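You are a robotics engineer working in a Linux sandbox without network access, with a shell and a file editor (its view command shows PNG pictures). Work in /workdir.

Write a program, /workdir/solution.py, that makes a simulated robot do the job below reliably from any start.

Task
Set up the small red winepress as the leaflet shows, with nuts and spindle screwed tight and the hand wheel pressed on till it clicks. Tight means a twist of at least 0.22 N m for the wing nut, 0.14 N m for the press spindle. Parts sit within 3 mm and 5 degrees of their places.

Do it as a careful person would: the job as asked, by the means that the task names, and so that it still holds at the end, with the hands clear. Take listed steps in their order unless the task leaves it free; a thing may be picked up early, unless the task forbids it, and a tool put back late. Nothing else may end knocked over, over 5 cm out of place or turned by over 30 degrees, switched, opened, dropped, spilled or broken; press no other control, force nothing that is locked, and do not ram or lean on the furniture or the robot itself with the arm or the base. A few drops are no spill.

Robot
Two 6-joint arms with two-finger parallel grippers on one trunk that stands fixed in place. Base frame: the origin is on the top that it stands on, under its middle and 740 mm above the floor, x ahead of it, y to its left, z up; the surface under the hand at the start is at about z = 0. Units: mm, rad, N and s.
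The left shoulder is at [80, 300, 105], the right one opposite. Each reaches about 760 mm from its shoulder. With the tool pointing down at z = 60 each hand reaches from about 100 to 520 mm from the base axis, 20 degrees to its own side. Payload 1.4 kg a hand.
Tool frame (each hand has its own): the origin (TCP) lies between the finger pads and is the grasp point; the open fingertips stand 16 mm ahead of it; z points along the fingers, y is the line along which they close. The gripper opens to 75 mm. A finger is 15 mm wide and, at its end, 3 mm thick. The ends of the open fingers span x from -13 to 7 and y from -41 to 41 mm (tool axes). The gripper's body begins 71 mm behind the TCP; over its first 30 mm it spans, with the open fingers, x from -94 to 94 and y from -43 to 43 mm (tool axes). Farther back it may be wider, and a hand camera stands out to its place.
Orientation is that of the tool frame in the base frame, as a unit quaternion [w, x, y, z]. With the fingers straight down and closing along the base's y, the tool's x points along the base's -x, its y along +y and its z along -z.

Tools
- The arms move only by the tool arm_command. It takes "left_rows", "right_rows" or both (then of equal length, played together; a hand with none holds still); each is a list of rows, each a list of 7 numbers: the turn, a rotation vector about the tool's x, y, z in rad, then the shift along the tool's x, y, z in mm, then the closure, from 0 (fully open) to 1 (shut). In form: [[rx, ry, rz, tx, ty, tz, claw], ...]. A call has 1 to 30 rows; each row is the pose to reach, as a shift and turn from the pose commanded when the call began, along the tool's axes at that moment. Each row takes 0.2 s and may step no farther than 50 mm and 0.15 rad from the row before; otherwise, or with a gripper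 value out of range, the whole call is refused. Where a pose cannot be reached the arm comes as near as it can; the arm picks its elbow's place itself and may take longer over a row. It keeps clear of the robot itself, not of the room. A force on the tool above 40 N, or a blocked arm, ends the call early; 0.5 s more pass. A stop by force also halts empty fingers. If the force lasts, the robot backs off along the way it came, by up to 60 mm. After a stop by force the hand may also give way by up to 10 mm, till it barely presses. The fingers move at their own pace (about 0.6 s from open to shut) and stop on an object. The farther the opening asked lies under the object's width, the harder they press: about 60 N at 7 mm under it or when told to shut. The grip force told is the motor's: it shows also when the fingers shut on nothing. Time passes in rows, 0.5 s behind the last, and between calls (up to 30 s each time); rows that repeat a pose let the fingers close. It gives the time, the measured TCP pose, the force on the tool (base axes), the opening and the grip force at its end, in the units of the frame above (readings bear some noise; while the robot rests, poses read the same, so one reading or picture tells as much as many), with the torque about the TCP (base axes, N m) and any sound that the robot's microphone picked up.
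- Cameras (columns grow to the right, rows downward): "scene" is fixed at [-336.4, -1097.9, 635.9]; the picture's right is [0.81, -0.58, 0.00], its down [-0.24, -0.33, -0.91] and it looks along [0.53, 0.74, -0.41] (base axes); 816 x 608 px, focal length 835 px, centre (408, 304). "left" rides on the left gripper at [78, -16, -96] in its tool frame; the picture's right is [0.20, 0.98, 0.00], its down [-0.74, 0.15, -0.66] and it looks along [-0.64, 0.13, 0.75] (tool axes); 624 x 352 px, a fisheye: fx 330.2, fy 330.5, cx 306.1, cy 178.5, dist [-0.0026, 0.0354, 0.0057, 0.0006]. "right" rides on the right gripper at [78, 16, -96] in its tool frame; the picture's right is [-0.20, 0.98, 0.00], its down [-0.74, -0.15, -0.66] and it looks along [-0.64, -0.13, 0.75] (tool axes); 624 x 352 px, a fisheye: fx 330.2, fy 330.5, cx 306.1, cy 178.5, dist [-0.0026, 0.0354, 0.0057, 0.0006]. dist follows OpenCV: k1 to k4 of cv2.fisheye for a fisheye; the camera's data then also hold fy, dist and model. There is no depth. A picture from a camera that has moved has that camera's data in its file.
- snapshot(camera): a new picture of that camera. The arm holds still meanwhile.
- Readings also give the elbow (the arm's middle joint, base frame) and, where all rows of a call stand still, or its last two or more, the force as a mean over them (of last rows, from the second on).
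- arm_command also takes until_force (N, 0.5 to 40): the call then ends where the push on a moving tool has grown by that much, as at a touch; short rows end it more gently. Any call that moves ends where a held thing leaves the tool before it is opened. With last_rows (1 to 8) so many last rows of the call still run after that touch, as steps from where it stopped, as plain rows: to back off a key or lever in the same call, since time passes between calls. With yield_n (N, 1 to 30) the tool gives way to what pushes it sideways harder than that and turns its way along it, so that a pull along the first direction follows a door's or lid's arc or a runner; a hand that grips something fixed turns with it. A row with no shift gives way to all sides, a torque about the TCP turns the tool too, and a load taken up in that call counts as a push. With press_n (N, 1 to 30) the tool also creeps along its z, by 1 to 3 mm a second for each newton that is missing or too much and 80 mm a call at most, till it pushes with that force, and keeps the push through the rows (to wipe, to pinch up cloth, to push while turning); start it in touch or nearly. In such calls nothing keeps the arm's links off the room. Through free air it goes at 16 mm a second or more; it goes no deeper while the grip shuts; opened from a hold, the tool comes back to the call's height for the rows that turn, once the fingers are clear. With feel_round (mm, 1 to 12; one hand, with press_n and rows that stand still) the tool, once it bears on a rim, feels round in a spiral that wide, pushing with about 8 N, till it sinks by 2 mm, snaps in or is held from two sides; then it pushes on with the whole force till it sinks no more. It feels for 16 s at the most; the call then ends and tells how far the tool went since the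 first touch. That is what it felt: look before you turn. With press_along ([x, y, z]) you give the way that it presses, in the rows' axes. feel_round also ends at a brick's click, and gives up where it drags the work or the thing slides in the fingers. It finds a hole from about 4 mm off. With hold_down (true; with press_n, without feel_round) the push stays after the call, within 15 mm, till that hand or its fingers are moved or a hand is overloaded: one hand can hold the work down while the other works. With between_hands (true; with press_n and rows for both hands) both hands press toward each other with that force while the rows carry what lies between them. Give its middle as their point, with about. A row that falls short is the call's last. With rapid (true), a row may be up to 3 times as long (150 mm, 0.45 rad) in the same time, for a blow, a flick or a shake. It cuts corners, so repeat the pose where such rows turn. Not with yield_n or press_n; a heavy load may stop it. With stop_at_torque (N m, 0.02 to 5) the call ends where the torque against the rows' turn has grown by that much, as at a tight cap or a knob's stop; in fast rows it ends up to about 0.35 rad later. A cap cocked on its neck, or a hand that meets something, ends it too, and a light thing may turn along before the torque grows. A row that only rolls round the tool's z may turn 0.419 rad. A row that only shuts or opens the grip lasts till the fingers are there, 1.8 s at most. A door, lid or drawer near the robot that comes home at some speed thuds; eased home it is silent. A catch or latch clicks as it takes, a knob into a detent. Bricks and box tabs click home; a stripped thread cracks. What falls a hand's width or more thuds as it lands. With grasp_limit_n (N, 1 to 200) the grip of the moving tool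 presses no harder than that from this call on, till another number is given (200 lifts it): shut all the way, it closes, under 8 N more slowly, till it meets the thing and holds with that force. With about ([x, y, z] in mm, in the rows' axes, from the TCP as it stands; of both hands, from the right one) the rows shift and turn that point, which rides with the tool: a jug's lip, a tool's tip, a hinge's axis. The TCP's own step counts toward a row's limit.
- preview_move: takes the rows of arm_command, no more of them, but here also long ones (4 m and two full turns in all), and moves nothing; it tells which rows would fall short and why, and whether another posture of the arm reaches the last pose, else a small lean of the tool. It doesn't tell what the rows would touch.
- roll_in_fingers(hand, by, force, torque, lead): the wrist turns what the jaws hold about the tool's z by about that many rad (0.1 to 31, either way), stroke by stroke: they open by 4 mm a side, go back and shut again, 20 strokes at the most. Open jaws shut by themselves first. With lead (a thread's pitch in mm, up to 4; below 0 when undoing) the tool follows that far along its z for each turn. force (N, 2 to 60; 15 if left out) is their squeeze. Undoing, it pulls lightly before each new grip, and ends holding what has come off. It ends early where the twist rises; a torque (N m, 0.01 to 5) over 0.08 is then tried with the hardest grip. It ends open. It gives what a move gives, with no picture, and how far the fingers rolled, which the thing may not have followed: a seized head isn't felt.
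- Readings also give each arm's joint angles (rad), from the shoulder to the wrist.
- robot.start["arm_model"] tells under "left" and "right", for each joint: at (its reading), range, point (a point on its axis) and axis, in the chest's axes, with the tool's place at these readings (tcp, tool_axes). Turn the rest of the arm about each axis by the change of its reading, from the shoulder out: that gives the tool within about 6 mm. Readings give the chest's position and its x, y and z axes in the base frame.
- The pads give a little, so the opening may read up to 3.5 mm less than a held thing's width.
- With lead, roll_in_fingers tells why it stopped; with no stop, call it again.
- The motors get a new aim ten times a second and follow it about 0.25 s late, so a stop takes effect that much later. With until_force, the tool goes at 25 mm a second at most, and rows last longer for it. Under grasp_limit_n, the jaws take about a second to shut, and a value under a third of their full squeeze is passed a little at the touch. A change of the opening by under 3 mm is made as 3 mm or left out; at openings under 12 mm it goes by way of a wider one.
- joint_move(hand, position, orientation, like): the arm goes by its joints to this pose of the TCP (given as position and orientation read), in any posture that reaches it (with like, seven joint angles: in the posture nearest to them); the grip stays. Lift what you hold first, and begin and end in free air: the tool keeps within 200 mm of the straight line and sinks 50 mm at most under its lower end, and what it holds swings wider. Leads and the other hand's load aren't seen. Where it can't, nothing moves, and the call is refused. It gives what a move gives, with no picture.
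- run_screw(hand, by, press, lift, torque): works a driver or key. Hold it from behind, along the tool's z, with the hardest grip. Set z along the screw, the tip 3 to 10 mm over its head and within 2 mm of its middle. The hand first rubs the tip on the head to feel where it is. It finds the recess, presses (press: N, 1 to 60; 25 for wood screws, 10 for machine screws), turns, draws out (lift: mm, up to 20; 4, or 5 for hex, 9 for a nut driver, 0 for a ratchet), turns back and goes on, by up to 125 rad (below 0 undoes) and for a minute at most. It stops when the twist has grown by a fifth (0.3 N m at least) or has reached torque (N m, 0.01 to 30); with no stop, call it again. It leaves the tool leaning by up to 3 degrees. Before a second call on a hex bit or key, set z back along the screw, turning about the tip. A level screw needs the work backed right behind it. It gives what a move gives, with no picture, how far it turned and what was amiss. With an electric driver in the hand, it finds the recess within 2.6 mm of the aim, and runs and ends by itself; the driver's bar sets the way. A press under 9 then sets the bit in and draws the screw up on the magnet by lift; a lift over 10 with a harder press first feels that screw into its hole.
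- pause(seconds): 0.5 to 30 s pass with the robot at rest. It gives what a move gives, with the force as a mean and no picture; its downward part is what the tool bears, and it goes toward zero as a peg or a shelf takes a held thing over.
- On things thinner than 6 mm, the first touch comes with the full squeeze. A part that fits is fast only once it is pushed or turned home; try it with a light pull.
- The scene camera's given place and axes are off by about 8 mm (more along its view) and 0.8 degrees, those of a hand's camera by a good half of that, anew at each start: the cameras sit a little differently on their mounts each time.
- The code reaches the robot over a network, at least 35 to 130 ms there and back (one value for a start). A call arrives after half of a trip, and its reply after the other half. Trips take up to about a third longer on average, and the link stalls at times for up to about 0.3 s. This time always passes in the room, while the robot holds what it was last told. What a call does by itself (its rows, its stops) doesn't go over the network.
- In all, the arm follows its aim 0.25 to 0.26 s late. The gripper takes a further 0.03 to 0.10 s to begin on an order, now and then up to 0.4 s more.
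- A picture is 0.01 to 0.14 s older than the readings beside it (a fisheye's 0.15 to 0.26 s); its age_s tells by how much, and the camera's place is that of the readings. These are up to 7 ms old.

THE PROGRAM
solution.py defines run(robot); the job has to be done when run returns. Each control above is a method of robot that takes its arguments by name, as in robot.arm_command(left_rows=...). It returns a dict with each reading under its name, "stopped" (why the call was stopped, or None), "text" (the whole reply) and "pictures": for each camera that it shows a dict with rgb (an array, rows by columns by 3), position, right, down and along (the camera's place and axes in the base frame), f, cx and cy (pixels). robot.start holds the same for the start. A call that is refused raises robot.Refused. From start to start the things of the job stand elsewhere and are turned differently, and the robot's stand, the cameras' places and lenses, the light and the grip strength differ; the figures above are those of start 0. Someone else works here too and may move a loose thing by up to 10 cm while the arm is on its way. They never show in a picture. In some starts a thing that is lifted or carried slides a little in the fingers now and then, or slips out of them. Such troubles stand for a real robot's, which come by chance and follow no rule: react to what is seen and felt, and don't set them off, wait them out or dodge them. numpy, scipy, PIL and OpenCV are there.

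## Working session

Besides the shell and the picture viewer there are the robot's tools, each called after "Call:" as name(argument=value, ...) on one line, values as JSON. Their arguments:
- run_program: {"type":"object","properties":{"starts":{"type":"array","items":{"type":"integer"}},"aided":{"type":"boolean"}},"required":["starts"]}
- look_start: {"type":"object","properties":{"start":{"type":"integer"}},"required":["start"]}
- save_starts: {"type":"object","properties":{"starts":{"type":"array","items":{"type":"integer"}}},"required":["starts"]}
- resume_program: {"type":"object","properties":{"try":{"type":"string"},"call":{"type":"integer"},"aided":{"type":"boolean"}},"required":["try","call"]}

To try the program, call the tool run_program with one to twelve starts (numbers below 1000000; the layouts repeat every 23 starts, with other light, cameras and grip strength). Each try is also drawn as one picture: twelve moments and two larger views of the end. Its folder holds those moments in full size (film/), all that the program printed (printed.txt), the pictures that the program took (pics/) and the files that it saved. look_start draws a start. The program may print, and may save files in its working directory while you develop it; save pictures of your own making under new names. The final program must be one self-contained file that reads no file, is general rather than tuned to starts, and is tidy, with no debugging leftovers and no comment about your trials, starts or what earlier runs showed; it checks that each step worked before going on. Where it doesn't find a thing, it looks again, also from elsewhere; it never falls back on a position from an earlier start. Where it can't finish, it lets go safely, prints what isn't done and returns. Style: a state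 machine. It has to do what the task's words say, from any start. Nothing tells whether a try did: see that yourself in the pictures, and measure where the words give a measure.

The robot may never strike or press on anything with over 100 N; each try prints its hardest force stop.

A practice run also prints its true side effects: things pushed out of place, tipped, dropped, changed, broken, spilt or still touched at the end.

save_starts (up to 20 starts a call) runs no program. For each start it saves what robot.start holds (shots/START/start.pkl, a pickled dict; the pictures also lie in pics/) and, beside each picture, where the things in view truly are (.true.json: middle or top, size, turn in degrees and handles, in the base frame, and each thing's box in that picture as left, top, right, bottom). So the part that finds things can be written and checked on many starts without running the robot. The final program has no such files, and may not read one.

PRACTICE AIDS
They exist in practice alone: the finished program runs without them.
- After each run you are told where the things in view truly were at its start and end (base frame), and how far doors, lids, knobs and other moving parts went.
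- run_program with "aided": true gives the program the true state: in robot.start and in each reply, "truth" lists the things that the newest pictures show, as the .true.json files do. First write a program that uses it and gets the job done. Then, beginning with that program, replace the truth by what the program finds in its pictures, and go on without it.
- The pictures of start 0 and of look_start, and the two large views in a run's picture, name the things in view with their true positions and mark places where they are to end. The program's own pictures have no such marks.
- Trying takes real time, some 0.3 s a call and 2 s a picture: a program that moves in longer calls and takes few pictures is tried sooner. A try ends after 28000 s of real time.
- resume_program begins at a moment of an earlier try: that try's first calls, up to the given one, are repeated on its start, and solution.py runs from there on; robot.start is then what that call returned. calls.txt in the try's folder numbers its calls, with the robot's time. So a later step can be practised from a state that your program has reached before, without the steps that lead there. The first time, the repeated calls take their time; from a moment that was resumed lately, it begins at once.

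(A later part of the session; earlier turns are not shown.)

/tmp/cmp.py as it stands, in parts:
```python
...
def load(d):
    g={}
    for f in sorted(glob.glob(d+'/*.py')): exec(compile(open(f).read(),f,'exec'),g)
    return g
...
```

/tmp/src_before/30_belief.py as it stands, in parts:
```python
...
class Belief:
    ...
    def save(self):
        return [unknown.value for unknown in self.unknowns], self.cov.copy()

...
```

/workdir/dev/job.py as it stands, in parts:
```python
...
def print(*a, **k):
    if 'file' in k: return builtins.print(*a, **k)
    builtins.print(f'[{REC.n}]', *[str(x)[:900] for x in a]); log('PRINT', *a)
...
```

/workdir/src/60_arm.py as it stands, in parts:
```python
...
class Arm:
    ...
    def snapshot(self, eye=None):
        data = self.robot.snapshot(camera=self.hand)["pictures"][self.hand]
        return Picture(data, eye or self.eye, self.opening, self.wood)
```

```bash
cd /workdir && cat src/70_scene.py
```

```text
# ---------------------------------------------------------------------------
# The scene: both arms and all things, kept up to date from pictures
# ---------------------------------------------------------------------------

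# Postures of the left arm (mirrored for the right) whose pictures cover its side of the table.
SURVEY = np.array([
    [1.3, -0.15, 1.5, 1.4, 0.7, -1.9], [1.1, 0.2, 1.35, 1.3, 0.95, -1.85], [1.05, -0.35, 1.85, 1.4, 0.95, -1.85],
    [0.05, -0.1, 1.55, 1.25, 0.8, -1.8], [-0.35, 0.1, 1.25, 1.3, 0.45, -1.8], [-0.2, -0.4, 1.55, 1.45, 0, 0],
    [-0.35, -0.2, 1.55, 1.45, -0.8, 1.85], [0.25, -0.1, 1.65, 1.3, -0.85, 1.8], [-0.3, -0.55, 1.85, 1.45, -0.9, 1.8]])
SURVEY_OPENINGS = (75, 15, 45, 15, 15, 75, 15, 30, 15)
PARK = np.array([0.6, -0.5, 1.6, 1.35, 0, 0])
FINDING_ORDER = ("press", "ring", "hoop", "yoke", "rack", "block", "plunger", "wheel", "beaker", "parcel",
                 "spindle", "nut")
ON_TABLE = np.array([1, 1, 0.02, 2e-4, 2e-4, 0.02])
TUMBLED = np.array([2, 2, 2, 0.04, 0.04, 0.04])
ALIKE_UPSIDE_DOWN = ("ring", "parcel", "stave", "yoke", "wheel")
CONVINCING, DOUBTFUL = 0.62, 0.45
COARSE_TO_FINE = ((12, 5), (8, 2.5), (4, 1.3), (3, 0.8))


def mirrored(q, side):
    return q * [side, 1, 1, 1, side, side]


class Sighting:
    """A shape that is fixed to a frame, as one picture shows it."""

    def __init__(self, picture, frame, shape, screens, reach, offset=np.eye(4)):
        self.picture, self.frame, self.offset = picture, frame, offset
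        self.edges = Edges(picture, shape, self.pose, screens, reach)

    @property
    def pose(self):
        return inv(self.picture.eye.pose) @ self.frame.pose @ self.offset

    def term(self, blur):
        T, G = self.frame.relative(self.picture.eye)
        return (adjoint(inv(self.offset)) @ G, *self.edges.pull(T @ self.offset, blur))


class Scene:
    def __init__(self, robot):
        self.belief = Belief()
        self.arms = [Arm(robot, self.belief, hand) for hand in ("left", "right")]
        counts = dict.fromkeys(SHAPES, 1) | {"stave": 8, "nut": 2}
        self.things = [Thing(self.belief, kind) for kind, count in counts.items() for _ in range(count)]
        self.press, self.bench, self.searching = self.one("press"), None, False
        for stave, place in zip(self.all("stave"), RACK_PLACES):
            stave.put(place, [0.4, 0.4, 0.1, 0.002, 0.002, 0.01], self.one("rack"))

    def all(self, kind):
        return [thing for thing in self.things if thing.kind == kind]

    def one(self, kind):
        return self.all(kind)[0]

    def fit(self, sightings, schedule):
        """Updates the belief from the sightings that `sightings(reach)` makes, coarse to fine."""
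        def rounds():
            for reach, blur in schedule:
                seen = [sighting for sighting in sightings(reach) if sighting.edges.count > 3]
                for _ in range(3):
                    yield [sighting.term(blur) for sighting in seen]
        self.belief.update(rounds())

    def sightings(self, pictures, things, reach):
        known = [thing for thing in self.things if thing.known]
        poses = np.array([thing.pose for thing in known])
        for picture in pictures:
            seen = inv(picture.eye.pose) @ poses
            middles = np.array([apply(T, thing.shape.middle) for T, thing in zip(seen, known)])
            cones = cone(middles, [thing.shape.radius for thing in known])
            for k, thing in enumerate(known):
                if thing in things and angle_between(middles[k], UP) < 1.0 + cones[k]:
                    near = np.flatnonzero(angle_between(middles, middles[k]) < cones + cones[k])
                    screens = [apply(seen[j], known[j].shape.triangles) for j in near if j != k]
                    yield Sighting(picture, thing, thing.shape, [picture.gripper] + screens, reach)

    def finger_sightings(self, pictures, reach):
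        for picture, side in itertools.product(pictures, (1, -1)):
            aside = side * picture.opening / 2
            others = np.r_[GRIPPER_BODY.triangles, THICK_FINGERS[-side].triangles - [0, aside, 0]]
            screens = [apply(inv(picture.eye.local.value), others)]
            yield Sighting(picture, picture.eye.parent, FINGERS[side], screens, reach, shift(y=aside))

    def survey(self):
        """Takes pictures from above with both hands. Each keeps the arm's slack at its moment."""
        for arm in self.arms:
            arm.fix_aim()
            part = np.linspace(0, 1, 9)[1:]
            lean = turn(2, arm.q[0]) @ turn(1, -0.55 * part) @ turn(2, -arm.q[0])
            lift = shift(z=(270 - arm.pose[2, 3]) * part) @ about(arm.pose[:3, 3], lean) @ arm.pose
            arm.follow(np.r_[arm.tool.joints_for(lift), [mirrored(PARK, arm.side)]])
        pictures = []
        for arm in self.arms:
            for q, opening in zip(mirrored(SURVEY, arm.side), SURVEY_OPENINGS):
                arm.claw = 1 - opening / FULL_OPENING
                arm.follow(np.linspace(arm.q, q, 30))
                tool = Tool(arm.tool.parent, arm.side, arm.tool.errors, self.belief.add(np.zeros(6), SLACK), arm.q)
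                pictures.append(arm.snapshot(Frame(self.belief, tool, arm.eye.local)))
            arm.follow(np.linspace(arm.q, mirrored(PARK, arm.side), 30))
        return pictures

    def find_mount(self, arm, pictures):
        """Tries the camera all round its given place, and keeps the place from which the fingers fit best."""
        seen = list(self.finger_sightings([picture for picture in pictures if picture.wood is arm.wood], 30))
        moves = shift(*lattice(span(8, 1), span(8, 1), span(12, 2)).T)
        scores = sum(sighting.edges.agreement(inv(moves) @ sighting.pose, 2).sum(1) for sighting in seen)
        arm.eye.local.value = arm.eye.local.value @ moves[scores.argmax()]

    def calibrate(self, pictures):
        """Finds the arms' errors from the fingers, from shared features and from the table's plane."""
        for arm in self.arms:
            self.find_mount(arm, pictures)
        self.fit(lambda reach: self.finger_sightings(pictures, reach), COARSE_TO_FINE[1:])
        for picture in pictures:
            picture.place_gripper()
        features = {picture: picture.features() for picture in pictures}
        overlaps = [Overlap(a, b, features) for a, b in itertools.combinations(pictures, 2)]
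        overlaps = [overlap for overlap in overlaps if overlap.rays.shape[1] >= 8]
        self.belief.update([overlap.term(blur) for overlap in overlaps] for blur in (30, 20, 12, 8, 5, 3, 2, 1, 1))
        table = table_plane(pictures)
        for arm in self.arms:
            arm.tool.parent.local.value = inv(table) @ arm.tool.parent.pose
        ahead = level_grid((120, -150), (500, 150), 10).reshape(-1, 3)
        for arm in self.arms:
            own = [(picture, apply(inv(picture.eye.pose), ahead)) for picture in pictures if picture.wood is arm.wood]
            seen = [picture.tints_at(points[picture.shows(points, [picture.gripper])]) for picture, points in own]
            arm.wood[:] = np.median(np.concatenate(seen), 0)
        return overlaps

    def take_stock(self):
        """Surveys the table, calibrates both arms and finds the things."""
        lasting = len(self.belief.unknowns)
        pictures = self.survey()
        overlaps = self.calibrate(pictures)
        top = TopView(pictures, AREA)
        self.bench = Bench(top)
        sheet = find_leaflet(np.concatenate([overlap.points() for overlap in overlaps]))
        if sheet is not None:
            self.one("leaflet").put(sheet, ON_TABLE * [2, 2, 1, 1, 1, 0.5])
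        for kind in FINDING_ORDER:
            for thing in self.all(kind):
                self.locate(thing, top)
        self.fit(lambda reach: self.sightings(pictures, self.parts(), reach), COARSE_TO_FINE[2:])
        self.belief.drop_after(lasting)

    def parts(self):
        return [thing for thing in self.things if thing.known and thing.kind != "leaflet"]

    def support(self, picture, thing):
        """How well the picture bears out a thing's outline, against what is usual; 0 if it hardly shows it."""
        for sighting in self.sightings([picture], [thing], 3):
            if sighting.edges.count > 12:
                return sighting.edges.agreement(sighting.pose, 0.9).mean() / USUAL_SUPPORT[thing.kind]
        return 0.0

    def examine(self, arm, thing, doubt, frame=None, instead=None, others=()):
        """Fits the scene to a new picture and tells how well it bears the thing out.

        The fit is tried with the thing as it was, shifted by `doubt`, at `instead` and at each of the `others`;
        if none of these convinces, also with the arm farther off. A thing that no fit finds is left as it was.
        """
        picture, eye = arm.snapshot(), arm.eye.pose[:3, 3]
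        near = [other for other in self.parts()
                if other is thing or norm(other.middle - eye) < 200 + other.shape.radius]
        before = self.belief.save()

        def attempt(scale, handicap, pose=None, wide=False):
            self.belief.restore(before)
            if pose is not None:
                thing.local.value = thing.local.value @ inv(thing.pose) @ pose
            thing.loosen(scale * doubt, frame)
            self.belief.loosen(arm.tool.slack, 3 * SLACK * wide)
            thing.root.loosen(3 * ON_TABLE * (wide and thing.root is not thing))
            self.fit(lambda reach: self.sightings([picture], near, reach), ((26, 10),) * wide + COARSE_TO_FINE)
            support = self.support(picture, thing)
            return support - handicap, support, self.belief.save()

        outcomes = [attempt(0.1, 0), attempt(1, 0.1)] + ([] if instead is None else [attempt(0.3, -0.03, instead)])
        outcomes += [attempt(0.5, 0.07, pose) for pose in others]
        if max(outcome[1] for outcome in outcomes) < CONVINCING + 0.15:
            outcomes += [attempt(0.1, 0.1, instead, True), attempt(2.5, 0.15, None, True)]
        _, support, state = max(outcomes, key=lambda outcome: outcome[0])
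        self.belief.restore(state if support > DOUBTFUL else before)
        if support <= DOUBTFUL:
            near = [other for other in near if other is not thing]
            self.fit(lambda reach: self.sightings([picture], near, reach), COARSE_TO_FINE)
        return support

    def search_picture(self, arm):
        """A picture with the robot and the outlines of the known things blotted out. It keeps its camera's place."""
        picture, before = arm.snapshot(), self.belief.save()
        self.fit(lambda reach: self.sightings([picture], self.parts(), reach), COARSE_TO_FINE)
        into, known = inv(arm.eye.pose), [thing for thing in self.things if thing.known]
        outlines = [sighting.edges for sighting in self.sightings([picture], known, 1) if sighting.edges.count]
        balls = np.concatenate([other.balls()[:-3 if other is arm else None] for other in self.arms])
        picture.blot(outlines, apply(into, balls[:, :3]), balls[:, 3])
        picture.screens = [(apply(into, thing.middle), thing.shape.radius,
                            apply(into @ thing.pose, thing.shape.triangles)) for thing in known]
        picture.eye = types.SimpleNamespace(pose=arm.eye.pose, local=arm.eye.local)
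        self.belief.restore(before)
        return picture

    def gaps(self, points):
        """How far points are from the table and the things."""
        return np.minimum(self.distance(points, 60), points[..., 2])

    def on_bench(self, thing, points):
        """Which points are over the part of the table on which a thing may be."""
        leaflet = self.one("leaflet")
        sheet = apply(inv(leaflet.pose), points * [1, 1, 0])
        usable = (self.bench.inset(points) > (-70 if thing.missed_at else -30)) & (stand_distance(points) > 3)
        return usable & ~(leaflet.found & (sheet[..., 0] > 0) & (np.abs(sheet[..., 1]) < 230))

    def resting_guesses(self, thing, top, rests, count):
        """The best fits to a top view of a thing that rests on the free table."""
        staves = [stave.local.value for stave in self.all("stave") if stave.parent is thing and stave.found]
        shape = make_rack(staves) if thing.kind == "rack" else thing.shape
        allowed = self.on_bench(thing, top.grid) & (self.distance(top.grid + 4 * UP, 10) > 3)

        def overlap(pose):
            return -self.distance(apply(pose, shape.skin), 20).min()

        found = [pair for rest, period in rests
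                 for pair in top.candidates(thing.kind, shape, rest, period, allowed, count)]
        poses = [pose for score, pose in sorted(found, key=lambda pair: -pair[0]) if score > 0 and overlap(pose) < 8]
        guesses = [Guess(thing.kind, shape, pose, top.pictures) for pose in poses[:count]]
        return [guess for guess in guesses if overlap(guess.pose) < 5]

    def tumbled_guesses(self, thing, pictures, area, count):
        """The best fits of a part that may lean on other things or lie on top of them."""
        swarm = Swarm(thing.kind, pictures)
        points = (level_grid(*area, 5)[:, :, None] + np.arange(4, 200, 5)[:, None] * UP).reshape(-1, 3)
        points = points[swarm.colour(points) > 0.3]
        gaps = self.gaps(points)
        points = points[(gaps > 1) & (gaps < 2 * thing.shape.radius) & self.on_bench(thing, points)]
        found = [pair for flock in swarm.flocks(points, count) for pair in swarm.climb(flock, self.gaps)]
        found.sort(key=lambda pair: -pair[0])
        for pose in distinct([pose for _, pose in found], thing.shape)[:count]:
            guess = Guess(thing.kind, thing.shape, pose, pictures, True)
            gaps = np.sort(self.gaps(apply(guess.pose, thing.shape.skin)))
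            guess.support -= 0.15 * (gaps[0] > 10 or gaps[15] < -5 or gaps[90] < 2)
            yield guess
            rest = nearest_rest(thing.kind, guess.pose, PARTS[thing.kind].twins)
            if np.abs(apply(rest - guess.pose, thing.shape.skin)[:, 2]).max() < 7:
                yield Guess(thing.kind, thing.shape, rest, pictures)

    def accept(self, thing, guess):
        pose = guess.or_reversed().pose
        if thing.kind in ALIKE_UPSIDE_DOWN and pose[2, 2] < 0:
            pose = pose @ upside_down(thing.kind)
        thing.put(pose, TUMBLED if guess.free else 2 * ON_TABLE)
        self.bench.take_in(apply(thing.pose, guess.shape.skin))

    def locate(self, thing, top):
        """Looks for a thing that stands as usual, wherever the table is free."""
        thing.found, count = False, 3 if thing.shape.radius > 50 else 12
        guesses = self.resting_guesses(thing, top, RESTS[thing.kind][:1], count)
        best = max(guesses, key=lambda guess: guess.merit, default=None)
        if best and best.merit > 0.15:
            self.accept(thing, best)

    def leads(self, thing, pictures, area):
        """Guesses at how a lost thing lies in an area, each at another place, the likeliest first."""
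        def promise(guess):
            return guess.quality - 0.1 * guess.free

        def misses(guess):
            return sum(norm(guess.middle - place) < 15 for place in thing.missed_at + thing.ruled_out)

        count, leads = 30 if area is AREA else 14, []
        guesses = self.resting_guesses(thing, TopView(pictures, area), RESTS[thing.kind], count)
        guesses += self.tumbled_guesses(thing, pictures, area, count) if thing.kind in PARTS else []
        for guess in guesses:
            guess.support -= 0.1 * (self.bench.inset(guess.middle) < -5)
        for guess in sorted(guesses, key=promise, reverse=True):
            if guess.quality > 0.25 and all(norm(guess.middle - lead.middle) > 30 for lead in leads):
                leads.append(guess)
        return sorted(leads, key=lambda guess: 0.12 * misses(guess) - promise(guess))

    def distance(self, points, enough, but=()):
        """The distance of points from the things, exact up to `enough`."""
        nearest = np.full(points.shape[:-1], float(enough))
        solids = [(thing.shape, thing.pose) for thing in self.things if thing.known and thing not in but]
        for shape, pose in solids:
            offsets = points - apply(pose, shape.middle)
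            near = np.einsum("...i,...i", offsets, offsets) < (shape.radius + enough) ** 2
            if near.any():
                nearest[near] = np.minimum(nearest[near], shape.distance(apply(inv(pose), points[near])))
        return nearest
```

```bash
cd /workdir && cat src/85_hands.py
```

```text
# ---------------------------------------------------------------------------
# What one hand does: taking, fitting, screwing, pressing and letting go
# ---------------------------------------------------------------------------

MOVED_ON_TABLE = np.array([5, 5, 0.2, 0.002, 0.002, 0.1])
LEANING = np.array([0, 0, 0, 0.04, 0.04, 0])
IN_HAND = np.array([0.8, 0.25, 0.8, 0.006, 0.008, 0.01])
SLID_IN_HAND = np.array([1, 1, 4, 0.015, 0.015, 0.02])
SLIDES = shift(z=-np.arange(5, 21, 5))
LET_GO = np.array([1, 1, 1, 0.015, 0.015, 0.025])
ON_THREAD = np.array([0.2, 0.2, 0.3, 0.003, 0.003, 0.03])
PLAY = np.array([0.3, 0.3, 0.05, 0.001, 0.001, 0.005])
ROW_STEP = np.array([1, 1, 1, 0.02, 0.02, 0.03, 0.4])
SPIRAL = [key(0, np.sqrt(k) * np.array([np.cos(2.4 * k), np.sin(2.4 * k)])) for k in range(10)]
SWING = 0.55
TABLE = types.SimpleNamespace(pose=np.eye(4))


def bearing(pose):
    return heading(pose[:3, 1]) - np.pi / 2


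def convincing(thing):
    """The support that a picture has to give a thing; less for one that was found again after a miss."""
    return CONVINCING * 0.8 ** len(thing.missed_at)


class Hand(Pilot):
    def __init__(self, scene, arm):
        super().__init__(scene, arm)
        self.hold = self.grasped = None
        self.tried = []

    def pinch(self, hold):
        return self.arm.pose @ inv(hold.pose) @ hold.pinch

    def move_to(self, pose, speed=8, free=True):
        self.arm.follow(within_limits(self.arm.straight(pose), 0.015), speed, free)

    def settle_at(self, pose, tolerance, point=ORIGIN, swing=1.0):
        """Works off what the friction has left between a point of the tool and where the pose wants it."""
        for _ in range(4):
            if norm((apply(self.arm.pose, point) - apply(pose, point)) * [1, 1, 0.5]) < tolerance:
                break
            self.arm.settle(within_limits(self.arm.tool.joints_for(pose), 0.015), point, swing)

    def try_posture(self, pose):
        """Travels to a pose. The posture is noted, so that a step that has to be redone is done differently."""
        self.tried.append(self.arm.tool.joints_for(pose))
        self.travel(self.tried[-1])

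    def inspect(self, thing, doubt, instead=None, as_wanted=lambda: True):
        """Looks at a thing, also from elsewhere unless it shows as wanted, and tells whether it was seen."""
        sights, seen = [], False
        while True:
            turned = thing.pose @ spins(12)[1:6] if thing.kind == "nut" and thing.seated else ()
            shown = self.scene.examine(self.arm, thing, doubt, instead=instead, others=turned) > convincing(thing)
            if shown and as_wanted():
                return True
            sights.append(unit(thing.middle - self.arm.eye.pose[:3, 3]))
            seen, q = seen or shown, self.viewpoint(thing.middle, 190, 50, sights) if len(sights) < 3 else None
            if q is None:
                return seen
            self.travel(q)

    def look_round(self, point, distance, count):
        """Pictures of the table round a point, from several sides."""
        pictures = []
        self.withdraw()
        self.arm.grip(FULL_OPENING)
        for pitch, hidden_too in zip((75, 60, 60, 60) * 2, [False] * 4 + [True] * 4):
            sights = [unit(point - picture.eye.pose[:3, 3]) for picture in pictures]
            q = self.viewpoint(point, distance, pitch, sights, hidden_too) if len(pictures) < count else None
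            if q is not None:
                self.travel(q)
                pictures.append(self.scene.search_picture(self.arm))
        return pictures

    def look_everywhere(self):
        pictures = []
        for q, opening in zip(mirrored(SURVEY, self.arm.side), SURVEY_OPENINGS):
            if self.room(q[None], FULL_OPENING)[0] > WIDE - 6:
                self.arm.grip(opening)
                self.travel(q)
                pictures.append(self.scene.search_picture(self.arm))
        self.park()
        return pictures

    def approach(self, thing, twin, hold):
        """Goes down to a thing with open fingers, unless a picture on the way shows its place without it."""
        arm = self.arm
        grasp = thing.pose @ twin @ hold.pose
        top = apply(thing.pose, thing.shape.ends.reshape(-1, 3))[:, 2].max()
        doubt, least = MOVED_ON_TABLE + LEANING * (thing.parent is not None), 0.77 * convincing(thing)
        arm.grip(hold.opening)
        self.try_posture(shift(z=top + 40 - grasp[2, 3]) @ grasp)
        if 0 < self.scene.examine(arm, thing, doubt) < least:
            return False
        self.move_to(shift(z=14) @ thing.pose @ twin @ hold.pose, 10)
        return not 0 < self.scene.examine(arm, thing, doubt / 3) < least

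    def take(self, thing, twin, hold):
        """Pinches a thing and lifts it, out of its seat the way it came; tells whether the pinch was good."""
        arm, part = self.arm, PARTS[thing.kind]
        pose, base = thing.pose @ twin, self.scene.one(part.base)
        lifts = part.entry[::-1, :3] @ base.pose[:3, :3].T if thing.parent is base else [part.lift * UP]
        self.move_to(pose @ hold.pose, 5)
        self.settle_at(pose @ hold.pose, 1.6, FINGERTIP, 0.75)
        if hold.sink:
            rows = arm.tool.joints_for(descent(*-hold.sink * np.linspace(0, 1.5, 12).clip(0, 1)) @ pose @ hold.pose)
            arm.bear(rows, FINGERTIP, np.linspace(-1, 1.5, 12).clip(0), SWING * np.linspace(1, 0, 12))
        else:
            arm.relax()
        off = six_vector(inv(pose @ hold.pinch) @ self.pinch(hold))
        arm.grip(0, part.force)
        if not hold.fits(arm.opening):
            arm.grip(hold.opening)
            return False
        self.hold, arm.held, arm.emptied = hold, thing, False
        thing.missed_at, thing.ruled_out = [], []
        pinched = self.pinch(hold)
        thing.put(pinched @ inv(hold.pinch @ motion(off * [1, 0, 1, 0, 1, 0])), IN_HAND, arm.tool, pinched)
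        self.grasped = thing.local.value
        arm.friction.expect_load(part.weight, apply(thing.local.value, thing.shape.middle))
        for lifted in shift(*np.transpose(lifts)) @ arm.pose:
            self.move_to(lifted, 6)
        self.look_at_load()
        return True

    def has_load(self):
        return self.arm.opening > 2.5 and not self.arm.emptied

    def look_at_load(self):
        if not self.has_load():
            raise Trouble(f"the {self.arm.held.kind} has slipped out of the fingers")
        arm, pinch = self.arm, shift(*self.pinch(self.hold)[:3, 3])
        self.scene.examine(arm, arm.held, SLID_IN_HAND, pinch, arm.pose @ self.grasped, SLIDES @ arm.held.pose)

    def tool_pose(self, pose):
        """Where the tool is when its load has this pose."""
        return pose @ inv(self.arm.held.local.value)

    def guide(self, berth, start, keys):
        """Aims the load from one key to the next; the soft arm yields to what it touches."""
        keys = np.r_[[start], keys]
        counts = (np.abs(np.diff(keys, axis=0)) / ROW_STEP).max(1).astype(int) + 1
        rows = [np.linspace(a, b, n + 1)[1:] for a, b, n in zip(keys, keys[1:], counts)]
        rows = np.concatenate(rows + [keys[-1:]] * 6)
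        swings = SWING * np.minimum(1, np.arange(len(rows))[::-1] / 6)
        q = self.arm.tool.joints_for(self.tool_pose(berth.pose(rows)))
        self.arm.bear(q, self.arm.held.local.value[:3, 3], rows[:, 6], swings)
        if not self.hold.fits(self.arm.opening):
            self.arm.emptied = True
            raise Trouble(f"the {self.arm.held.kind} was pushed out of the fingers")

    def line_up(self, berth, place):
        thing = self.arm.held
        self.move_to(self.tool_pose(berth.pose(place)), 4)
        berth.base.loosen(PLAY)
        self.look_at_load()
        if not self.hold.fits(self.arm.opening):
            raise Trouble(f"the {thing.kind} has turned in the fingers")
        self.settle_at(self.tool_pose(berth.pose(place)), 0.8, thing.local.value[:3, 3])

    def try_seat(self, berth, start, aim, allowance):
        """One try to get the load from `start` to where it is let go; its height may read high by `allowance`."""
        thing = self.arm.held
        part = PARTS[thing.kind]
        last = start + aim
        self.line_up(berth, last)
        if len(part.catch):
            self.guide(berth, last, part.catch + aim)
            if berth.offset(thing)[1] > part.caught + allowance:
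                return False
            aim = key(0, berth.place(thing)[:2])
            last = part.catch[-1] + aim
        self.guide(berth, last, part.home + aim)
        aside, above, _ = berth.offset(thing)
        return above < part.deep and (part.stride > 0 or aside < 1.1)

    def insert(self, berth):
        """Carries the load to its seat and tries, aiming a little differently each time, till it is in."""
        arm, part = self.arm, PARTS[self.arm.held.kind]
        self.try_posture(self.tool_pose(berth.pose(part.entry[0])))
        self.look_at_load()
        for place in part.entry[1:-1]:
            self.move_to(self.tool_pose(berth.pose(place)), 6)
        start = part.entry[-1]
        for tries, aim in enumerate(SPIRAL):
            if self.try_seat(berth, start, aim * part.stride, min(0.3 * tries, 1.2)):
                return
            arm.relax()
            height = berth.offset(arm.held)[1]
            start = key(max(start[2], height + 3))
            self.move_to(shift(z=start[2] - height) @ arm.pose, 4, False)
        for place in part.entry[-2::-1]:
            self.move_to(self.tool_pose(berth.pose(place)), 6)
        raise Trouble(f"the {arm.held.kind} doesn't go into its seat")

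    def fall(self, spots):
        """How far above some spots on the table the load has to be let go, because the hand is in the way."""
        return (self.dip(self.tool_pose(spots), self.hold.opening) - 1).clip(0, 20)

    def set_down(self, spot):
        thing, over = self.arm.held, shift(z=self.fall(spot)) @ spot
        self.try_posture(self.tool_pose(shift(z=18) @ over))
        self.look_at_load()
        self.move_to(self.tool_pose(shift(z=4) @ over), 4, False)
        place = shift(*over[:3, 3])
        self.guide(Berth(TABLE, place, inv(place) @ over), key(4), [key(-1), key(-1, down=0.5)])
        self.let_go(None)
        thing.put(shift(*(thing.pose - spot)[:2, 3]) @ spot, ON_TABLE)

    def let_go(self, parent):
        arm, thing = self.arm, self.arm.held
        arm.friction.expect_load(0.0)
        arm.relax()
        thing.put(thing.pose, LET_GO, parent)
        arm.held = None
        arm.grip(min(FULL_OPENING, arm.opening + 9))

    def drag(self, thing, hooked, pull):
        """Draws a thing over the table with the shut fingertips."""
        arm, before = self.arm, thing.middle
        arm.grip(0, 10)
        self.try_posture(shift(z=25) @ hooked)
        self.scene.examine(arm, thing, MOVED_ON_TABLE)
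        hooked = shift(*(thing.middle - before)[:2]) @ hooked
        self.move_to(shift(z=10) @ hooked, 5)
        self.settle_at(shift(z=10) @ hooked, 2, FINGER_EDGE)
        self.move_to(hooked, 4, False)
        self.move_to(shift(*pull + 8 * unit(pull)) @ hooked, 6, False)
        arm.relax()
        self.move_to(shift(*25 * UP - 6 * unit(pull)) @ arm.pose, 6, False)
        thing.put(shift(*pull) @ thing.pose, ON_TABLE)

    def press(self, wheel, thumb):
        """Presses two fingertips on the wheel's web, harder and harder, till it has clicked and sinks no more."""
        arm = self.arm
        arm.grip(THUMB_OPENING)
        self.travel(arm.tool.joints_for(shift(*apply(wheel.pose, (WEB_TOP + 14) * UP)) @ thumb))
        self.scene.examine(arm, wheel, LET_GO)
        pose = shift(*apply(wheel.pose, WEB_TOP * UP)) @ thumb
        self.move_to(shift(z=8) @ pose, 4)
        self.settle_at(shift(z=8) @ pose, 1, FINGER_EDGE)
        self.move_to(shift(z=-2) @ pose, 3, False)
        rows, forces = np.tile(arm.tool.joints_for(shift(z=-2) @ pose), (5, 1)), np.zeros(5)
        for force in CLICK_FORCES:
            forces, height = np.linspace(forces[-1], force, 6)[1:], arm.pose[2, 3]
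            arm.bear(rows, FINGER_EDGE, forces)
            if arm.clicked and force > 25 and height - arm.pose[2, 3] < 2 or norm((arm.pose - pose)[:2, 3]) > 8:
                break
        arm.bear(rows, FINGER_EDGE, np.linspace(forces[-1], 0, 5))
        self.move_to(shift(z=16) @ pose, 6, False)


class Screwing:
    """Turns a part on its thread, stroke by stroke, between the bearings `high` and `low`."""

    def __init__(self, thing, hand, grips, low, high):
        self.thing, self.hand, self.arm, self.thread = thing, hand, hand.arm, THREADS[thing.kind]
        self.grips, self.low, self.high = grips, low, high
        self.grip, self.strokes, self.snug, self.mark = None, 0, False, self.thread.tight

    axis = property(lambda self: shift(*self.thing.pose[:3, 3]))
    bearing = property(lambda self: self.low + (bearing(self.arm.pose) - self.low + 0.6) % (2 * np.pi) - 0.6)

    def take_hold(self):
        """Goes back round the part with open fingers, and pinches it as far back as it allows."""
        arm, hand, thread = self.arm, self.hand, self.thread
        period = 2 * np.pi / len(thread.twins)
        yaw = heading(self.thing.pose[:, 0])
        starts = [self.high - (self.high - yaw - (pinch.azimuth - 90) * DEG) % period for pinch in thread.pinches]
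        grip, start = int(np.argmax(starts)), max(starts)
        arm.grip(thread.opening)
        arm.fix_aim()
        if self.grip is None:
            hand.travel(arm.tool.joints_for(shift(z=20) @ self.axis @ turn(2, start) @ self.grips[grip]))
        else:
            part = np.linspace(0, 1, 12)[1:]
            way = turn(2, self.bearing + part * (start - self.bearing)) @ between(*self.grips[[self.grip, grip]], part)
            arm.follow(arm.tool.joints_for(self.axis @ way), 42)
        if self.grip is None or self.strokes % 3 == 0 or self.snug:
            hand.scene.examine(arm, self.thing, 3 * ON_THREAD)
        pose = self.axis @ turn(2, start) @ self.grips[grip]
        if norm((arm.pose - pose)[:3, 3]) > 5:
            hand.move_to(pose, 5)
        hand.settle_at(pose, 2.2)
        arm.relax()
        arm.grip(0, thread.force)
        self.grip, self.strokes = grip, self.strokes + 1
        if not max(0.5, thread.pinches[grip].width - 6) < arm.opening < thread.pinches[grip].width + 4:
            raise Trouble(f"the fingers closed to {arm.opening:.0f} mm on the {self.thing.kind}")
        self.held_at, self.held = self.bearing, (arm.pose, self.thing.pose)

    def screwed(self, angles):
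        """The motion of the part when it is turned on from where it was pinched."""
        origin = self.held[1][:3, 3]
        return shift(z=-angles * self.thread.lead / (2 * np.pi)) @ about(origin, turn(2, -angles))

    def postures(self, angles):
        return self.arm.tool.joints_for(self.screwed(angles) @ self.held[0])

    def turn_through(self, rows, **options):
        try:
            self.arm.send(self.arm.lead_for(np.r_[rows, rows[-1:]]), **options)
        finally:
            self.thing.put(self.screwed(self.held_at - self.bearing) @ self.held[1], ON_THREAD, self.thing.parent)

    def run_down(self):
        """A whole stroke, unless the part comes snug on the way."""
        rows = paced(self.postures(np.linspace(0, self.held_at - self.low, 30)), 33)
        try:
            self.turn_through(rows, stop_at_torque=self.thread.snug)
        except Trouble:
            if "torque" not in str(self.arm.reply["stopped"]):
                raise
            self.snug = True
        self.snug |= self.arm.twist > self.thread.snug

    def tighten(self):
        """Turns on in small steps, and tells whether the twist has reached its mark.

        The mark has a reserve over the twist that is asked for, part of which is given up if the grip keeps slipping.
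        """
        arm, opening, twists = self.arm, self.arm.opening, [0.0]
        for angle in np.arange(self.held_at - self.bearing, self.held_at - self.low + 0.05, 4 * DEG)[1:]:
            self.turn_through(self.postures(angle - np.array([2, 0]) * DEG))
            twists.append(arm.twist)
            if twists[-1] > self.mark * (1 if twists[-2] > 0.7 * self.mark else 1.5):
                return True
            strained = sum(twist > 0.6 * self.thread.snug for twist in twists)
            if abs(arm.opening - opening) > 2 or strained >= self.thread.steps[self.grip]:
                break
        if len(twists) > 1:
            self.snug = max(twists) > 0.6 * self.thread.snug
        if max(twists) > max(0.7 * self.mark, twists[-1]):
            self.mark = max(0.94 * self.mark, 0.8 * self.thread.tight)
        return False

    def let_go(self):
        self.arm.relax()
        self.arm.grip(self.thread.opening)
        self.arm.fix_aim()
        self.hand.withdraw()
```

```bash
cd /workdir && sed -n 535,586p runs/029_start162/calls.txt | cut -c1-200 | awk '{printf "%s | ", $0} END{print ""}'; head -5 runs/029_start162/calls.txt; ls runs/029_start162/pics | grep png | tail -32 | tr '\n' ' '; cat src/80_plans.py
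```

```text
535 1365.1 s snapshot | 536 1367.4 s arm_command | 537 1368.7 s arm_command | 538 1374.1 s arm_command | 539 1375.1 s arm_command | 540 1376.5 s arm_command | 541 1380.5 s arm_command | 542 1381.4 s arm_command | 543 1382.6 s arm_command | 544 1387.2 s arm_command | 545 1388.2 s arm_command | 546 1389.4 s arm_command | 547 1393.3 s arm_command | 548 1394.3 s arm_command | 549 1395.8 s arm_command | 550 1400.4 s arm_command | 551 1401.3 s arm_command | 552 1402.7 s arm_command | 553 1406.7 s arm_command | 554 1406.8 s snapshot | 555 1409.2 s arm_command | 556 1410.9 s arm_command | 557 1415.9 s arm_command | 558 1416.9 s arm_command | 559 1418.0 s arm_command | 560 1422.0 s arm_command | 561 1423.0 s arm_command | 562 1424.4 s arm_command | 563 1429.0 s arm_command | 564 1430.0 s arm_command | 565 1431.3 s arm_command | 566 1435.3 s arm_command | 567 1436.3 s arm_command | 568 1438.0 s arm_command | 569 1443.4 s arm_command | 570 1444.4 s arm_command | 571 1445.5 s arm_command | 572 1449.5 s arm_command | 573 1449.6 s snapshot | 574 1451.8 s arm_command | 575 1453.2 s arm_command | 576 1457.8 s arm_command | 577 1458.7 s arm_command | 578 1460.1 s arm_command | 579 1464.1 s arm_command | 580 1465.1 s arm_command | 581 1466.3 s arm_command | 582 1471.3 s arm_command | 583 1472.3 s arm_command | 584 1473.5 s arm_command | 585 1477.4 s arm_command | 586 1478.4 s arm_command | 
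1 0.8 s joint_move
2 5.0 s arm_command
3 5.7 s joint_move
4 9.7 s arm_command
5 13.5 s arm_command
433_right.png 439_right.png 441_right.png 444_right.png 449_right.png 458_right.png 462_left.png 464_left.png 469_left.png 472_left.png 474_left.png 481_left.png 486_right.png 488_right.png 493_right.png 495_right.png 497_right.png 508_right.png 512_left.png 533_left.png 552_left.png 572_left.png 592_left.png 611_left.png 631_left.png 650_left.png 670_left.png 681_left.png 685_right.png 699_right.png 708_right.png 716_right.png # ---------------------------------------------------------------------------
# Choosing arms, holds and postures
# ---------------------------------------------------------------------------

FINGER_EDGE = np.array([6.5, 0.0, 16.0])
FINGERTIP = np.array([0.0, 0.0, 14.0])
THUMB_OPENING = 31.0
CLICK_FORCES = np.arange(10.0, 51, 5)


def descent(*heights):
    return shift(z=np.array(heights, float))


def handy_twin(thing, pose, grasp):
    """The twin of a pose in which the fingers that hold a part by `grasp` close level and point down the most."""
    twins = PARTS[thing.kind].layings
    heights = (pose @ twins @ grasp)[:, 2]
    return twins[np.argmin(5 * np.abs(heights[:, 1]) + heights[:, 2])]


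class Plan:
    """Which arm takes which thing by which hold, and where to: a seat, or a spot on the table."""

    def __init__(self, cost, hand, thing, twin, hold):
        self.cost, self.hand, self.thing, self.twin, self.hold = cost, hand, thing, twin, hold
        self.spot = None


class Planner:
    def __init__(self, scene, hands):
        self.scene, self.hands = scene, hands
        self.random = np.random.default_rng(0)

    def strain(self, hand, poses, opening, thing=None, lenient=False):
        """How awkward each row of tool poses is; infinite where one is out of reach or the hand is in the table.

        Given the thing that is handled, the room round the whole arm counts too.
        """
        q = hand.arm.tool.joints_for(poses)
        slack = joint_room(q).min(-1) + 0.03 * lenient
        reached = (slack > 0.03) & (hand.dip(poses, opening).max(-1) < 2 * lenient)
        cost = np.where(reached, 0.1 / slack.clip(0.03), np.inf)
        for tried in hand.tried:
            cost += 2 * np.exp(-(norm(q - tried).min(-1) / 0.3) ** 2)
        if thing and reached.any():
            room = hand.room(q[reached].reshape(-1, 6), opening, [thing], True) + 2 * lenient
            room = room.reshape(reached.sum(), -1).min(1)
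            cost[reached] += np.where(room > 0.5, 6 / (room.clip(0) + 1), np.inf)
        return cost

    def holds(self, hand, thing, to_seat):
        """The holds in which the hand touches the part with its pads alone."""
        holds = [hold for hold in PARTS[thing.kind].holds if hold.fit_to_seat or not to_seat]
        for hold in holds:
            balls = hand_balls(hand.arm.side, hold.opening)
            if (thing.shape.distance(apply(hold.pose, balls[:, :3])) - balls[:, 3]).min() > 2:
                yield hold

    def seatings(self, hand, thing, grasp, width, seat, lenient=False):
        """The strain of putting a part into a seat, for each of the turns in which it fits."""
        part = PARTS[thing.kind]
        poses = Berth(self.scene.one(part.base), seat, part.turns[:, None]).pose(part.course) @ grasp
        return self.strain(hand, poses, width + 8, thing, lenient)

    def berth_for_load(self, hand, seat):
        """The best way into the seat for what the hand holds; None if there is none."""
        thing = hand.arm.held
        part = PARTS[thing.kind]
        costs = self.seatings(hand, thing, inv(thing.local.value), hand.hold.width, seat, lenient=True)
        if np.isfinite(costs.min()):
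            base = self.scene.one(part.base)
            away = -unit(apply(inv(base.pose), hand.arm.base)[:2])
            return Berth(base, shift(*part.overshoot * away) @ seat, part.turns[costs.argmin()])

    def pickings(self, hand, thing, poses, hold, roughly=False):
        """The strain of taking a part at some poses, for each of its twins; `roughly` skips the room round it."""
        part = PARTS[thing.kind]
        grasps = poses[..., None, :, :] @ part.twins @ hold.pose
        pitch = np.arccos(-grasps[..., 2, 2].clip(-1, 1))
        usable = (np.abs(grasps[..., 2, 1]) < 0.4) & (pitch < (26 if hold.sink else 71) * DEG)
        cost = np.full(usable.shape, np.inf)
        if usable.any():
            course = descent(0, part.lift) @ grasps[usable][:, None]
            cost[usable] = self.strain(hand, course, hold.opening, None if roughly else thing)
        return cost + 0.75 * pitch ** 2 + hold.cost

    def endings(self, thing, seat):
        """The arms and holds with which a part can be put into the seat, with their strain."""
        endings = [(hand, hold, self.seatings(hand, thing, hold.pose, hold.width, seat).min() + 0.75 * hold.pitch ** 2)
                   for hand in self.hands for hold in self.holds(hand, thing, True)]
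        return [ending for ending in endings if np.isfinite(ending[2])]

    def hardest(self, thing, seats):
        """The index of the seat that is hardest to get at; it is filled while there is most room."""
        def ease(seat):
            return sum(np.exp(-strain - 2 * hold.pitch ** 2) for _, hold, strain in self.endings(thing, seat)
                       if hold.width == PARTS[thing.kind].holds[0].width)
        return int(np.argmin([ease(seat) for seat in seats])) if len(seats) > 2 else 0

    def best_pick(self, thing, pose, endings):
        plans = [Plan(np.inf, None, thing, None, None)]
        for hand, hold, strain in endings:
            costs = self.pickings(hand, thing, pose, hold)
            plans.append(Plan(strain + costs.min(), hand, thing, PARTS[thing.kind].twins[costs.argmin()], hold))
        return min(plans, key=lambda plan: plan.cost)

    def clearance(self, thing, poses, enough):
        """The free space round a thing in each of some poses on the table."""
        skin = apply(poses, thing.shape.skin[::5])
        room = np.minimum(self.scene.distance(skin, enough, [thing]), stand_distance(skin))
        return np.minimum(room, self.scene.bench.inset(skin) + 15).min(-1)

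    def free_spots(self, thing):
        """For each way to lay a thing down: free poses on the table and how cramped they are."""
        for rest, _ in STEADY_RESTS[thing.kind]:
            x, y, yaw = self.random.uniform((130, -600, -np.pi), (560, 700, np.pi), (5000, 3)).T
            poses = shift(x, y) @ turn(2, yaw) @ rest
            bare = self.scene.bench.bare(apply(poses, thing.shape.skin[::5])).min(-1)
            room = self.clearance(thing, poses, 50)
            free = room > 20
            if free.any():
                yield poses[free], (50 - room[free]) / 20 + 2 * (bare[free] < 8)

    def spot_for_load(self, hand):
        """Where the hand can lay down what it holds."""
        thing = hand.arm.held
        for spots, cramped in self.free_spots(thing):
            spots = spots @ handy_twin(thing, spots[0], inv(thing.local.value))
            falls = hand.fall(spots)
            poses = hand.tool_pose(descent(0, 20) @ (shift(z=falls) @ spots)[:, None])
            costs = cramped + self.strain(hand, poses, hand.hold.opening, lenient=True) + 10 * np.abs(poses[:, 0, 2, 1])
            costs += norm((poses[:, 0] - hand.arm.pose)[:, :2, 3]) / 300 + falls / 2
            best = np.argsort(costs)[:80]
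            costs = costs[best] + self.strain(hand, poses[best], hand.hold.opening, thing, lenient=True)
            if np.isfinite(costs.min()):
                return spots[best[costs.argmin()]]
        raise Trouble(f"there is no place to lay the {thing.kind} down")

    def first_legs(self, thing):
        """Some easy and some less easy ways to take a thing, wherever it is to go."""
        plans = [Plan(cost, hand, thing, twin, hold) for hand in self.hands for hold in self.holds(hand, thing, False)
                 for cost, twin in zip(self.pickings(hand, thing, thing.pose, hold), PARTS[thing.kind].twins)
                 if np.isfinite(cost)]
        plans.sort(key=lambda plan: plan.cost)
        return [plans[k] for k in np.unique(np.geomspace(1, len(plans), 20).astype(int) - 1)] if plans else []

    def layings(self, leg, spots):
        """The tool's courses down to some spots on the table, and the cost of a first leg that ends at each."""
        poses = spots @ leg.hold.pose
        falls = (leg.hand.dip(poses, leg.hold.opening) + 0.1).clip(0, 20)
        courses = descent(0, 20) @ (shift(z=falls) @ poses)[:, None]
        pitch = np.arccos(-poses[:, 2, 2].clip(-1, 1))
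        return courses, leg.cost + self.strain(leg.hand, courses, leg.hold.opening) + 0.75 * pitch ** 2 + falls

    def detour(self, thing, endings):
        """The best way to lay a thing down elsewhere, from where it can go to its seat, and the cost of both legs."""
        legs, best, least = self.first_legs(thing), None, np.inf
        for spots, cramped in self.free_spots(thing) if legs and endings else ():
            useful = sorted(endings, key=lambda ending: ending[2] + self.pickings(
                ending[0], thing, spots[:60], ending[1], roughly=True).min(initial=np.inf))[:14]
            twins = [handy_twin(thing, spots[0], leg.hold.pose) for leg in legs]
            courses, there = map(np.array, zip(*(self.layings(leg, spots @ twin) for leg, twin in zip(legs, twins))))
            hopeful = np.argsort(there.min(0) + cramped)[:1200]
            onward = np.min([strain + self.pickings(hand, thing, spots[hopeful], hold, True).min(1)
                             for hand, hold, strain in useful], 0)
            for k in hopeful[np.argsort((there.min(0) + cramped)[hopeful] + onward)[:30]]:
                onward = cramped[k] + self.best_pick(thing, spots[k], useful).cost
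                for leg, twin, course, cost in zip(legs, twins, courses[:, k], there[:, k] + onward):
                    if cost < least:
                        cost += self.strain(leg.hand, course[None], leg.hold.opening, thing)[0]
                        if cost < least:
                            best, least, leg.spot = leg, cost, spots[k] @ twin
            if best:
                break
        return best, least

    def plan(self, things, seat):
        """The next carry that takes one of the things to the seat or nearer to it; None if there is none."""
        endings = self.endings(things[0], seat)
        plan = min((self.best_pick(thing, thing.pose, endings) for thing in things), key=lambda plan: plan.cost)
        if plan.cost > 7:
            for thing in things:
                detour, cost = self.detour(thing, endings)
                if cost + 2 < plan.cost:
                    return detour
        return plan if np.isfinite(plan.cost) else None

    def hooks(self, hand, thing, way):
        """Poses in which the shut fingertips can move a thing along `way`, and how poor each is.

        The tips stand just behind its nearest wall or, which is less sure, bear on its top.
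        """
        azimuth, pitch, roll = lattice(span(20, 20), np.arange(5, 66, 10), span(105, 15)).T * DEG
        turned = turn(2, heading(-way) + azimuth) @ turn(1, np.pi - pitch) @ turn(2, roll) @ shift(z=-16)
        balls, skin = hand_balls(hand.arm.side, 0)[:2 * len(FINGER_BALLS)], apply(thing.pose, thing.shape.skin)
        turned = shift(z=(balls[:, 3] - apply(turned, balls[:, :3])[..., 2]).max(1)) @ turned
        places = [*thing.middle[:2], max(0, skin[:, 2].min()) + 2.5] - span(thing.shape.radius + 30, 4)[:, None] * way
        fingers = (apply(inv(thing.pose) @ shift(*place) @ turned, balls[:, :3]) for place in places)
        gaps = np.array([(thing.shape.distance(points) - balls[:, 3]).min(-1) for points in fingers])
        behind = np.logical_or.accumulate(gaps < -1) & (gaps > 4)
        top = skin[np.argmax(skin[:, 2] - 0.5 * norm((skin - thing.middle)[:, :2]))]
        poses = np.r_[shift(*places[behind.argmax(0)].T) @ turned, shift(*top - 6 * UP) @ turned]
        return poses, np.r_[np.where(behind.any(0), 3 * pitch ** 2, np.inf), 2 + 6 * pitch ** 2]

    def pulls(self, thing):
        """Shifts over the free table, with the hand for each and how handy the thing lies after it."""
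        for hand, angle in itertools.product(self.hands, span(180, 20)[1:] * DEG):
            way = apply(turn(2, angle), unit((hand.arm.base - thing.middle) * [1, 1, 0]))
            shifts = np.arange(0, 131, 10)[:, None] * way
            room = self.clearance(thing, shift(*shifts.T) @ thing.pose, 30)
            reach = norm((thing.middle + shifts - hand.arm.base)[:, :2])
            free = np.minimum.accumulate(room) > min(2, room[0] - 1)
            gain = np.where(free, room / 12 - np.abs(reach - 400) / 40, -np.inf)[3:]
            yield hand, shifts[3 + gain.argmax()], gain.max()

    def drag(self, thing):
        """The hand, its pose and the shift that draw a thing to where it is easier to take; None if there is no way."""
        best, least = None, np.inf
        for hand, pull, gain in sorted(self.pulls(thing), key=lambda option: -option[2]):
            if 0.5 - gain < least:
                poses, poor = self.hooks(hand, thing, unit(pull))
                course = np.array([shift(z=25), np.eye(4), shift(*pull / 2), shift(*pull)]) @ poses[:, None]
                costs = self.strain(hand, course, 0, thing) + poor - gain
                if costs.min() < least:
                    best, least = (hand, poses[costs.argmin()], pull), costs.min()
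        return best

    def window(self, thing):
        """The hand, its grips and the range of bearings, over a quarter turn, that give the longest strokes."""
        thread, axis = THREADS[thing.kind], shift(*thing.pose[:3, 3])
        best, most = None, -np.inf
        for hand, pitch in itertools.product(self.hands, np.arange(20, 66, 5) * DEG):
            bearings = heading(thing.middle - hand.arm.base) + span(175, 5) * DEG
            grips = np.array([turn(2, (90 - pinch.azimuth) * DEG) @ Hold(pinch, pitch).pose
                              for pinch in thread.pinches])
            poses = axis @ turn(2, bearings)[:, None] @ grips
            gearing = np.abs(np.gradient(hand.arm.tool.joints_for(poses), bearings, axis=0)).max((1, 2))
            awkward = np.maximum(self.strain(hand, poses, thread.opening, thing), 1.15 * gearing)
            for limit in (2.5, 6):
                for run in np.split(np.arange(len(awkward)), np.flatnonzero(np.diff(awkward < limit)) + 1):
                    score = min(len(run), 27) - 4 * pitch - 2 * limit
                    if awkward[run[0]] < limit and len(run) > 19 and score > most:
                        best, most = (hand, grips, bearings[run[0]], bearings[run[-1]]), score
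        if not best:
            raise Trouble(f"no hand can turn the {thing.kind}")
        return best

    def thumb(self, wheel):
        """The hand and the pose, relative to the wheel's web, in which two fingertips can press hardest."""
        azimuth, pitch = lattice(span(180, 10)[1:], np.arange(15, 61, 5)).T * DEG
        turned = turn(2, azimuth) @ turn(1, np.pi - pitch) @ shift(*-FINGER_EDGE)
        web, options = apply(wheel.pose, WEB_TOP * UP), []
        for hand in self.hands:
            poses = shift(*web) @ descent(14, -4) @ turned[:, None]
            q = hand.arm.tool.joints_for(shift(*web) @ turned)
            bend = give(hand.arm.tool.frames(q), FINGER_EDGE)
            force = (CLICK_FORCES * (joint_room(q[:, None] + CLICK_FORCES[:, None] * bend[:, None]) > 0.01)).max(1)
            costs = self.strain(hand, poses, THUMB_OPENING, wheel) - force / 4 + 100 * norm(bend)
            options.append((costs.min(), hand, turned[costs.argmin()]))
        cost, hand, pose = min(options, key=lambda option: option[0])
        if not np.isfinite(cost):
            raise Trouble("no hand can press on the wheel")
        return hand, pose
```

```bash
cd /workdir && python3 - <<'E'
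from PIL import Image
import json
names=['685_right','699_right','708_right','716_right']
out=Image.new('RGB',(1248,704))
for i,n in enumerate(names):
    out.paste(Image.open(f'runs/029_start162/pics/{n}.png').convert('RGB'),((i%2)*624,(i//2)*352))
    d=json.load(open(f'runs/029_start162/pics/{n}.json'))
    print(n,d['position'],d['along'])
out.save('/tmp/m.png')
E
cat > solution.py <<'E'
def run(robot):
    print(robot.start["text"][:1500])
    robot.snapshot(camera="scene")
    robot.snapshot(camera="right")
E
```

```text
685_right [491.6, -75.0, 104.9] [0.8478, 0.4981, -0.1817]
699_right [513.4, -77.2, 294.9] [0.0931, 0.4263, -0.8997]
708_right [512.2, -79.1, 299.7] [0.1043, 0.4356, -0.8941]
716_right [511.6, -78.4, 296.9] [0.0992, 0.4283, -0.8982]
```

View /tmp/m.png

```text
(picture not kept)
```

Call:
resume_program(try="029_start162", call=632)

```text
start 162: the program ran to its end; ended at 1575 s after 2 calls; force stops 0; side effects: none; picture: runs/030_start162/film.png
truly, at the start (base frame, mm): juice beaker middle [139.0, 94.0, 20.0], turned 93.0 degrees; stave ring middle [488.0, 545.0, 11.0], turned -90.0 degrees; oak stave middle [320.0, 591.0, 51.0], turned -109.0 degrees; oak stave middle [305.0, 550.0, 51.0], turned -109.0 degrees; oak stave middle [291.0, 510.0, 51.0], turned -109.0 degrees; oak stave middle [277.0, 469.0, 51.0], turned -109.0 degrees; oak stave middle [374.0, 572.0, 51.0], turned -109.0 degrees; oak stave middle [360.0, 531.0, 51.0], turned -109.0 degrees; oak stave middle [346.0, 491.0, 51.0], turned -109.0 degrees; oak stave middle [332.0, 450.0, 51.0], turned -109.0 degrees; basket hoop middle [539.0, 709.0, 9.0], turned -86.0 degrees; pomace parcel middle [284.0, -93.0, 18.0], turned 60.0 degrees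; oak plunger middle [525.0, -130.0, 33.0], turned -93.0 degrees; press yoke middle [120.0, 477.0, 7.0], turned -154.0 degrees; wing nut middle [285.0, 47.0, 9.0], turned -89.0 degrees; wing nut middle [594.0, -29.0, 9.0], turned 130.0 degrees
truly, at the end (base frame, mm): juice beaker middle [264.0, 150.0, 27.0], turned 17.0 degrees; stave ring middle [353.0, 240.0, 67.0], turned 135.0 degrees; oak stave middle [353.0, 193.0, 101.0], turned -90.0 degrees; oak stave middle [319.0, 207.0, 101.0], turned -135.0 degrees; oak stave middle [400.0, 240.0, 101.0], turned 180.0 degrees; oak stave middle [386.0, 207.0, 101.0], turned -45.0 degrees; oak stave middle [352.0, 287.0, 101.0], turned -90.0 degrees; oak stave middle [305.0, 240.0, 101.0], turned 180.0 degrees; oak stave middle [319.0, 273.0, 101.0], turned -46.0 degrees; basket hoop middle [352.0, 239.0, 141.0], turned -135.0 degrees; pomace parcel middle [354.0, 239.0, 79.0], turned 113.0 degrees; oak plunger middle [354.0, 240.0, 130.0], turned -12.0 degrees; press yoke middle [352.0, 241.0, 173.0], turned -90.0 degrees; wing nut middle [353.0, 150.0, 191.0], turned 145.0 degrees; wing nut middle [594.0, -29.0, 9.0], turned 130.0 degrees; press spindle middle [463.0, 63.0, 12.0], turned 106.0 degrees
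t: 1575.0
left_position: [227.9, 414.2, 288.5]
left_orientation: [0.323, -0.276, 0.9, 0.098]
left_force: [-0.4, 0.0, -0.5]
left_ft_torque: [-0.01, 0.01, -0.03]
left_opening: 56.0
left_grip_force: 0.0
left_joint angles: [-0.602, -0.501, 0.0, 1.597, 1.354, 1.564, -0.005]
left_elbow: [-28.0, 240.0, 337.0]
right_position: [543.5, -44.8, 40.8]
right_orientation: [0.183, -0.345, 0.918, 0.071]
right_force: [-16.4, -8.1, 0.9]
right_ft_torque: [-0.12, -0.13, -0.01]
right_opening: 61.9
right_grip_force: 0.0
right_joint angles: [0.475, 1.038, 0.0, 0.609, 1.11, 1.473, -0.227]
right_elbow: [280.1, -187.1, 239.3]
right joints allow a turn about the tool's z of: [2.269, -1.745]
chest position: [-0.0, 0.1, 105.0]
chest axes: [[1.0, 0.0, 0.0001], [0.0, 1.0, 0.0], [-0.0001, 0.0, 1.0]]
stops so far: 2
```

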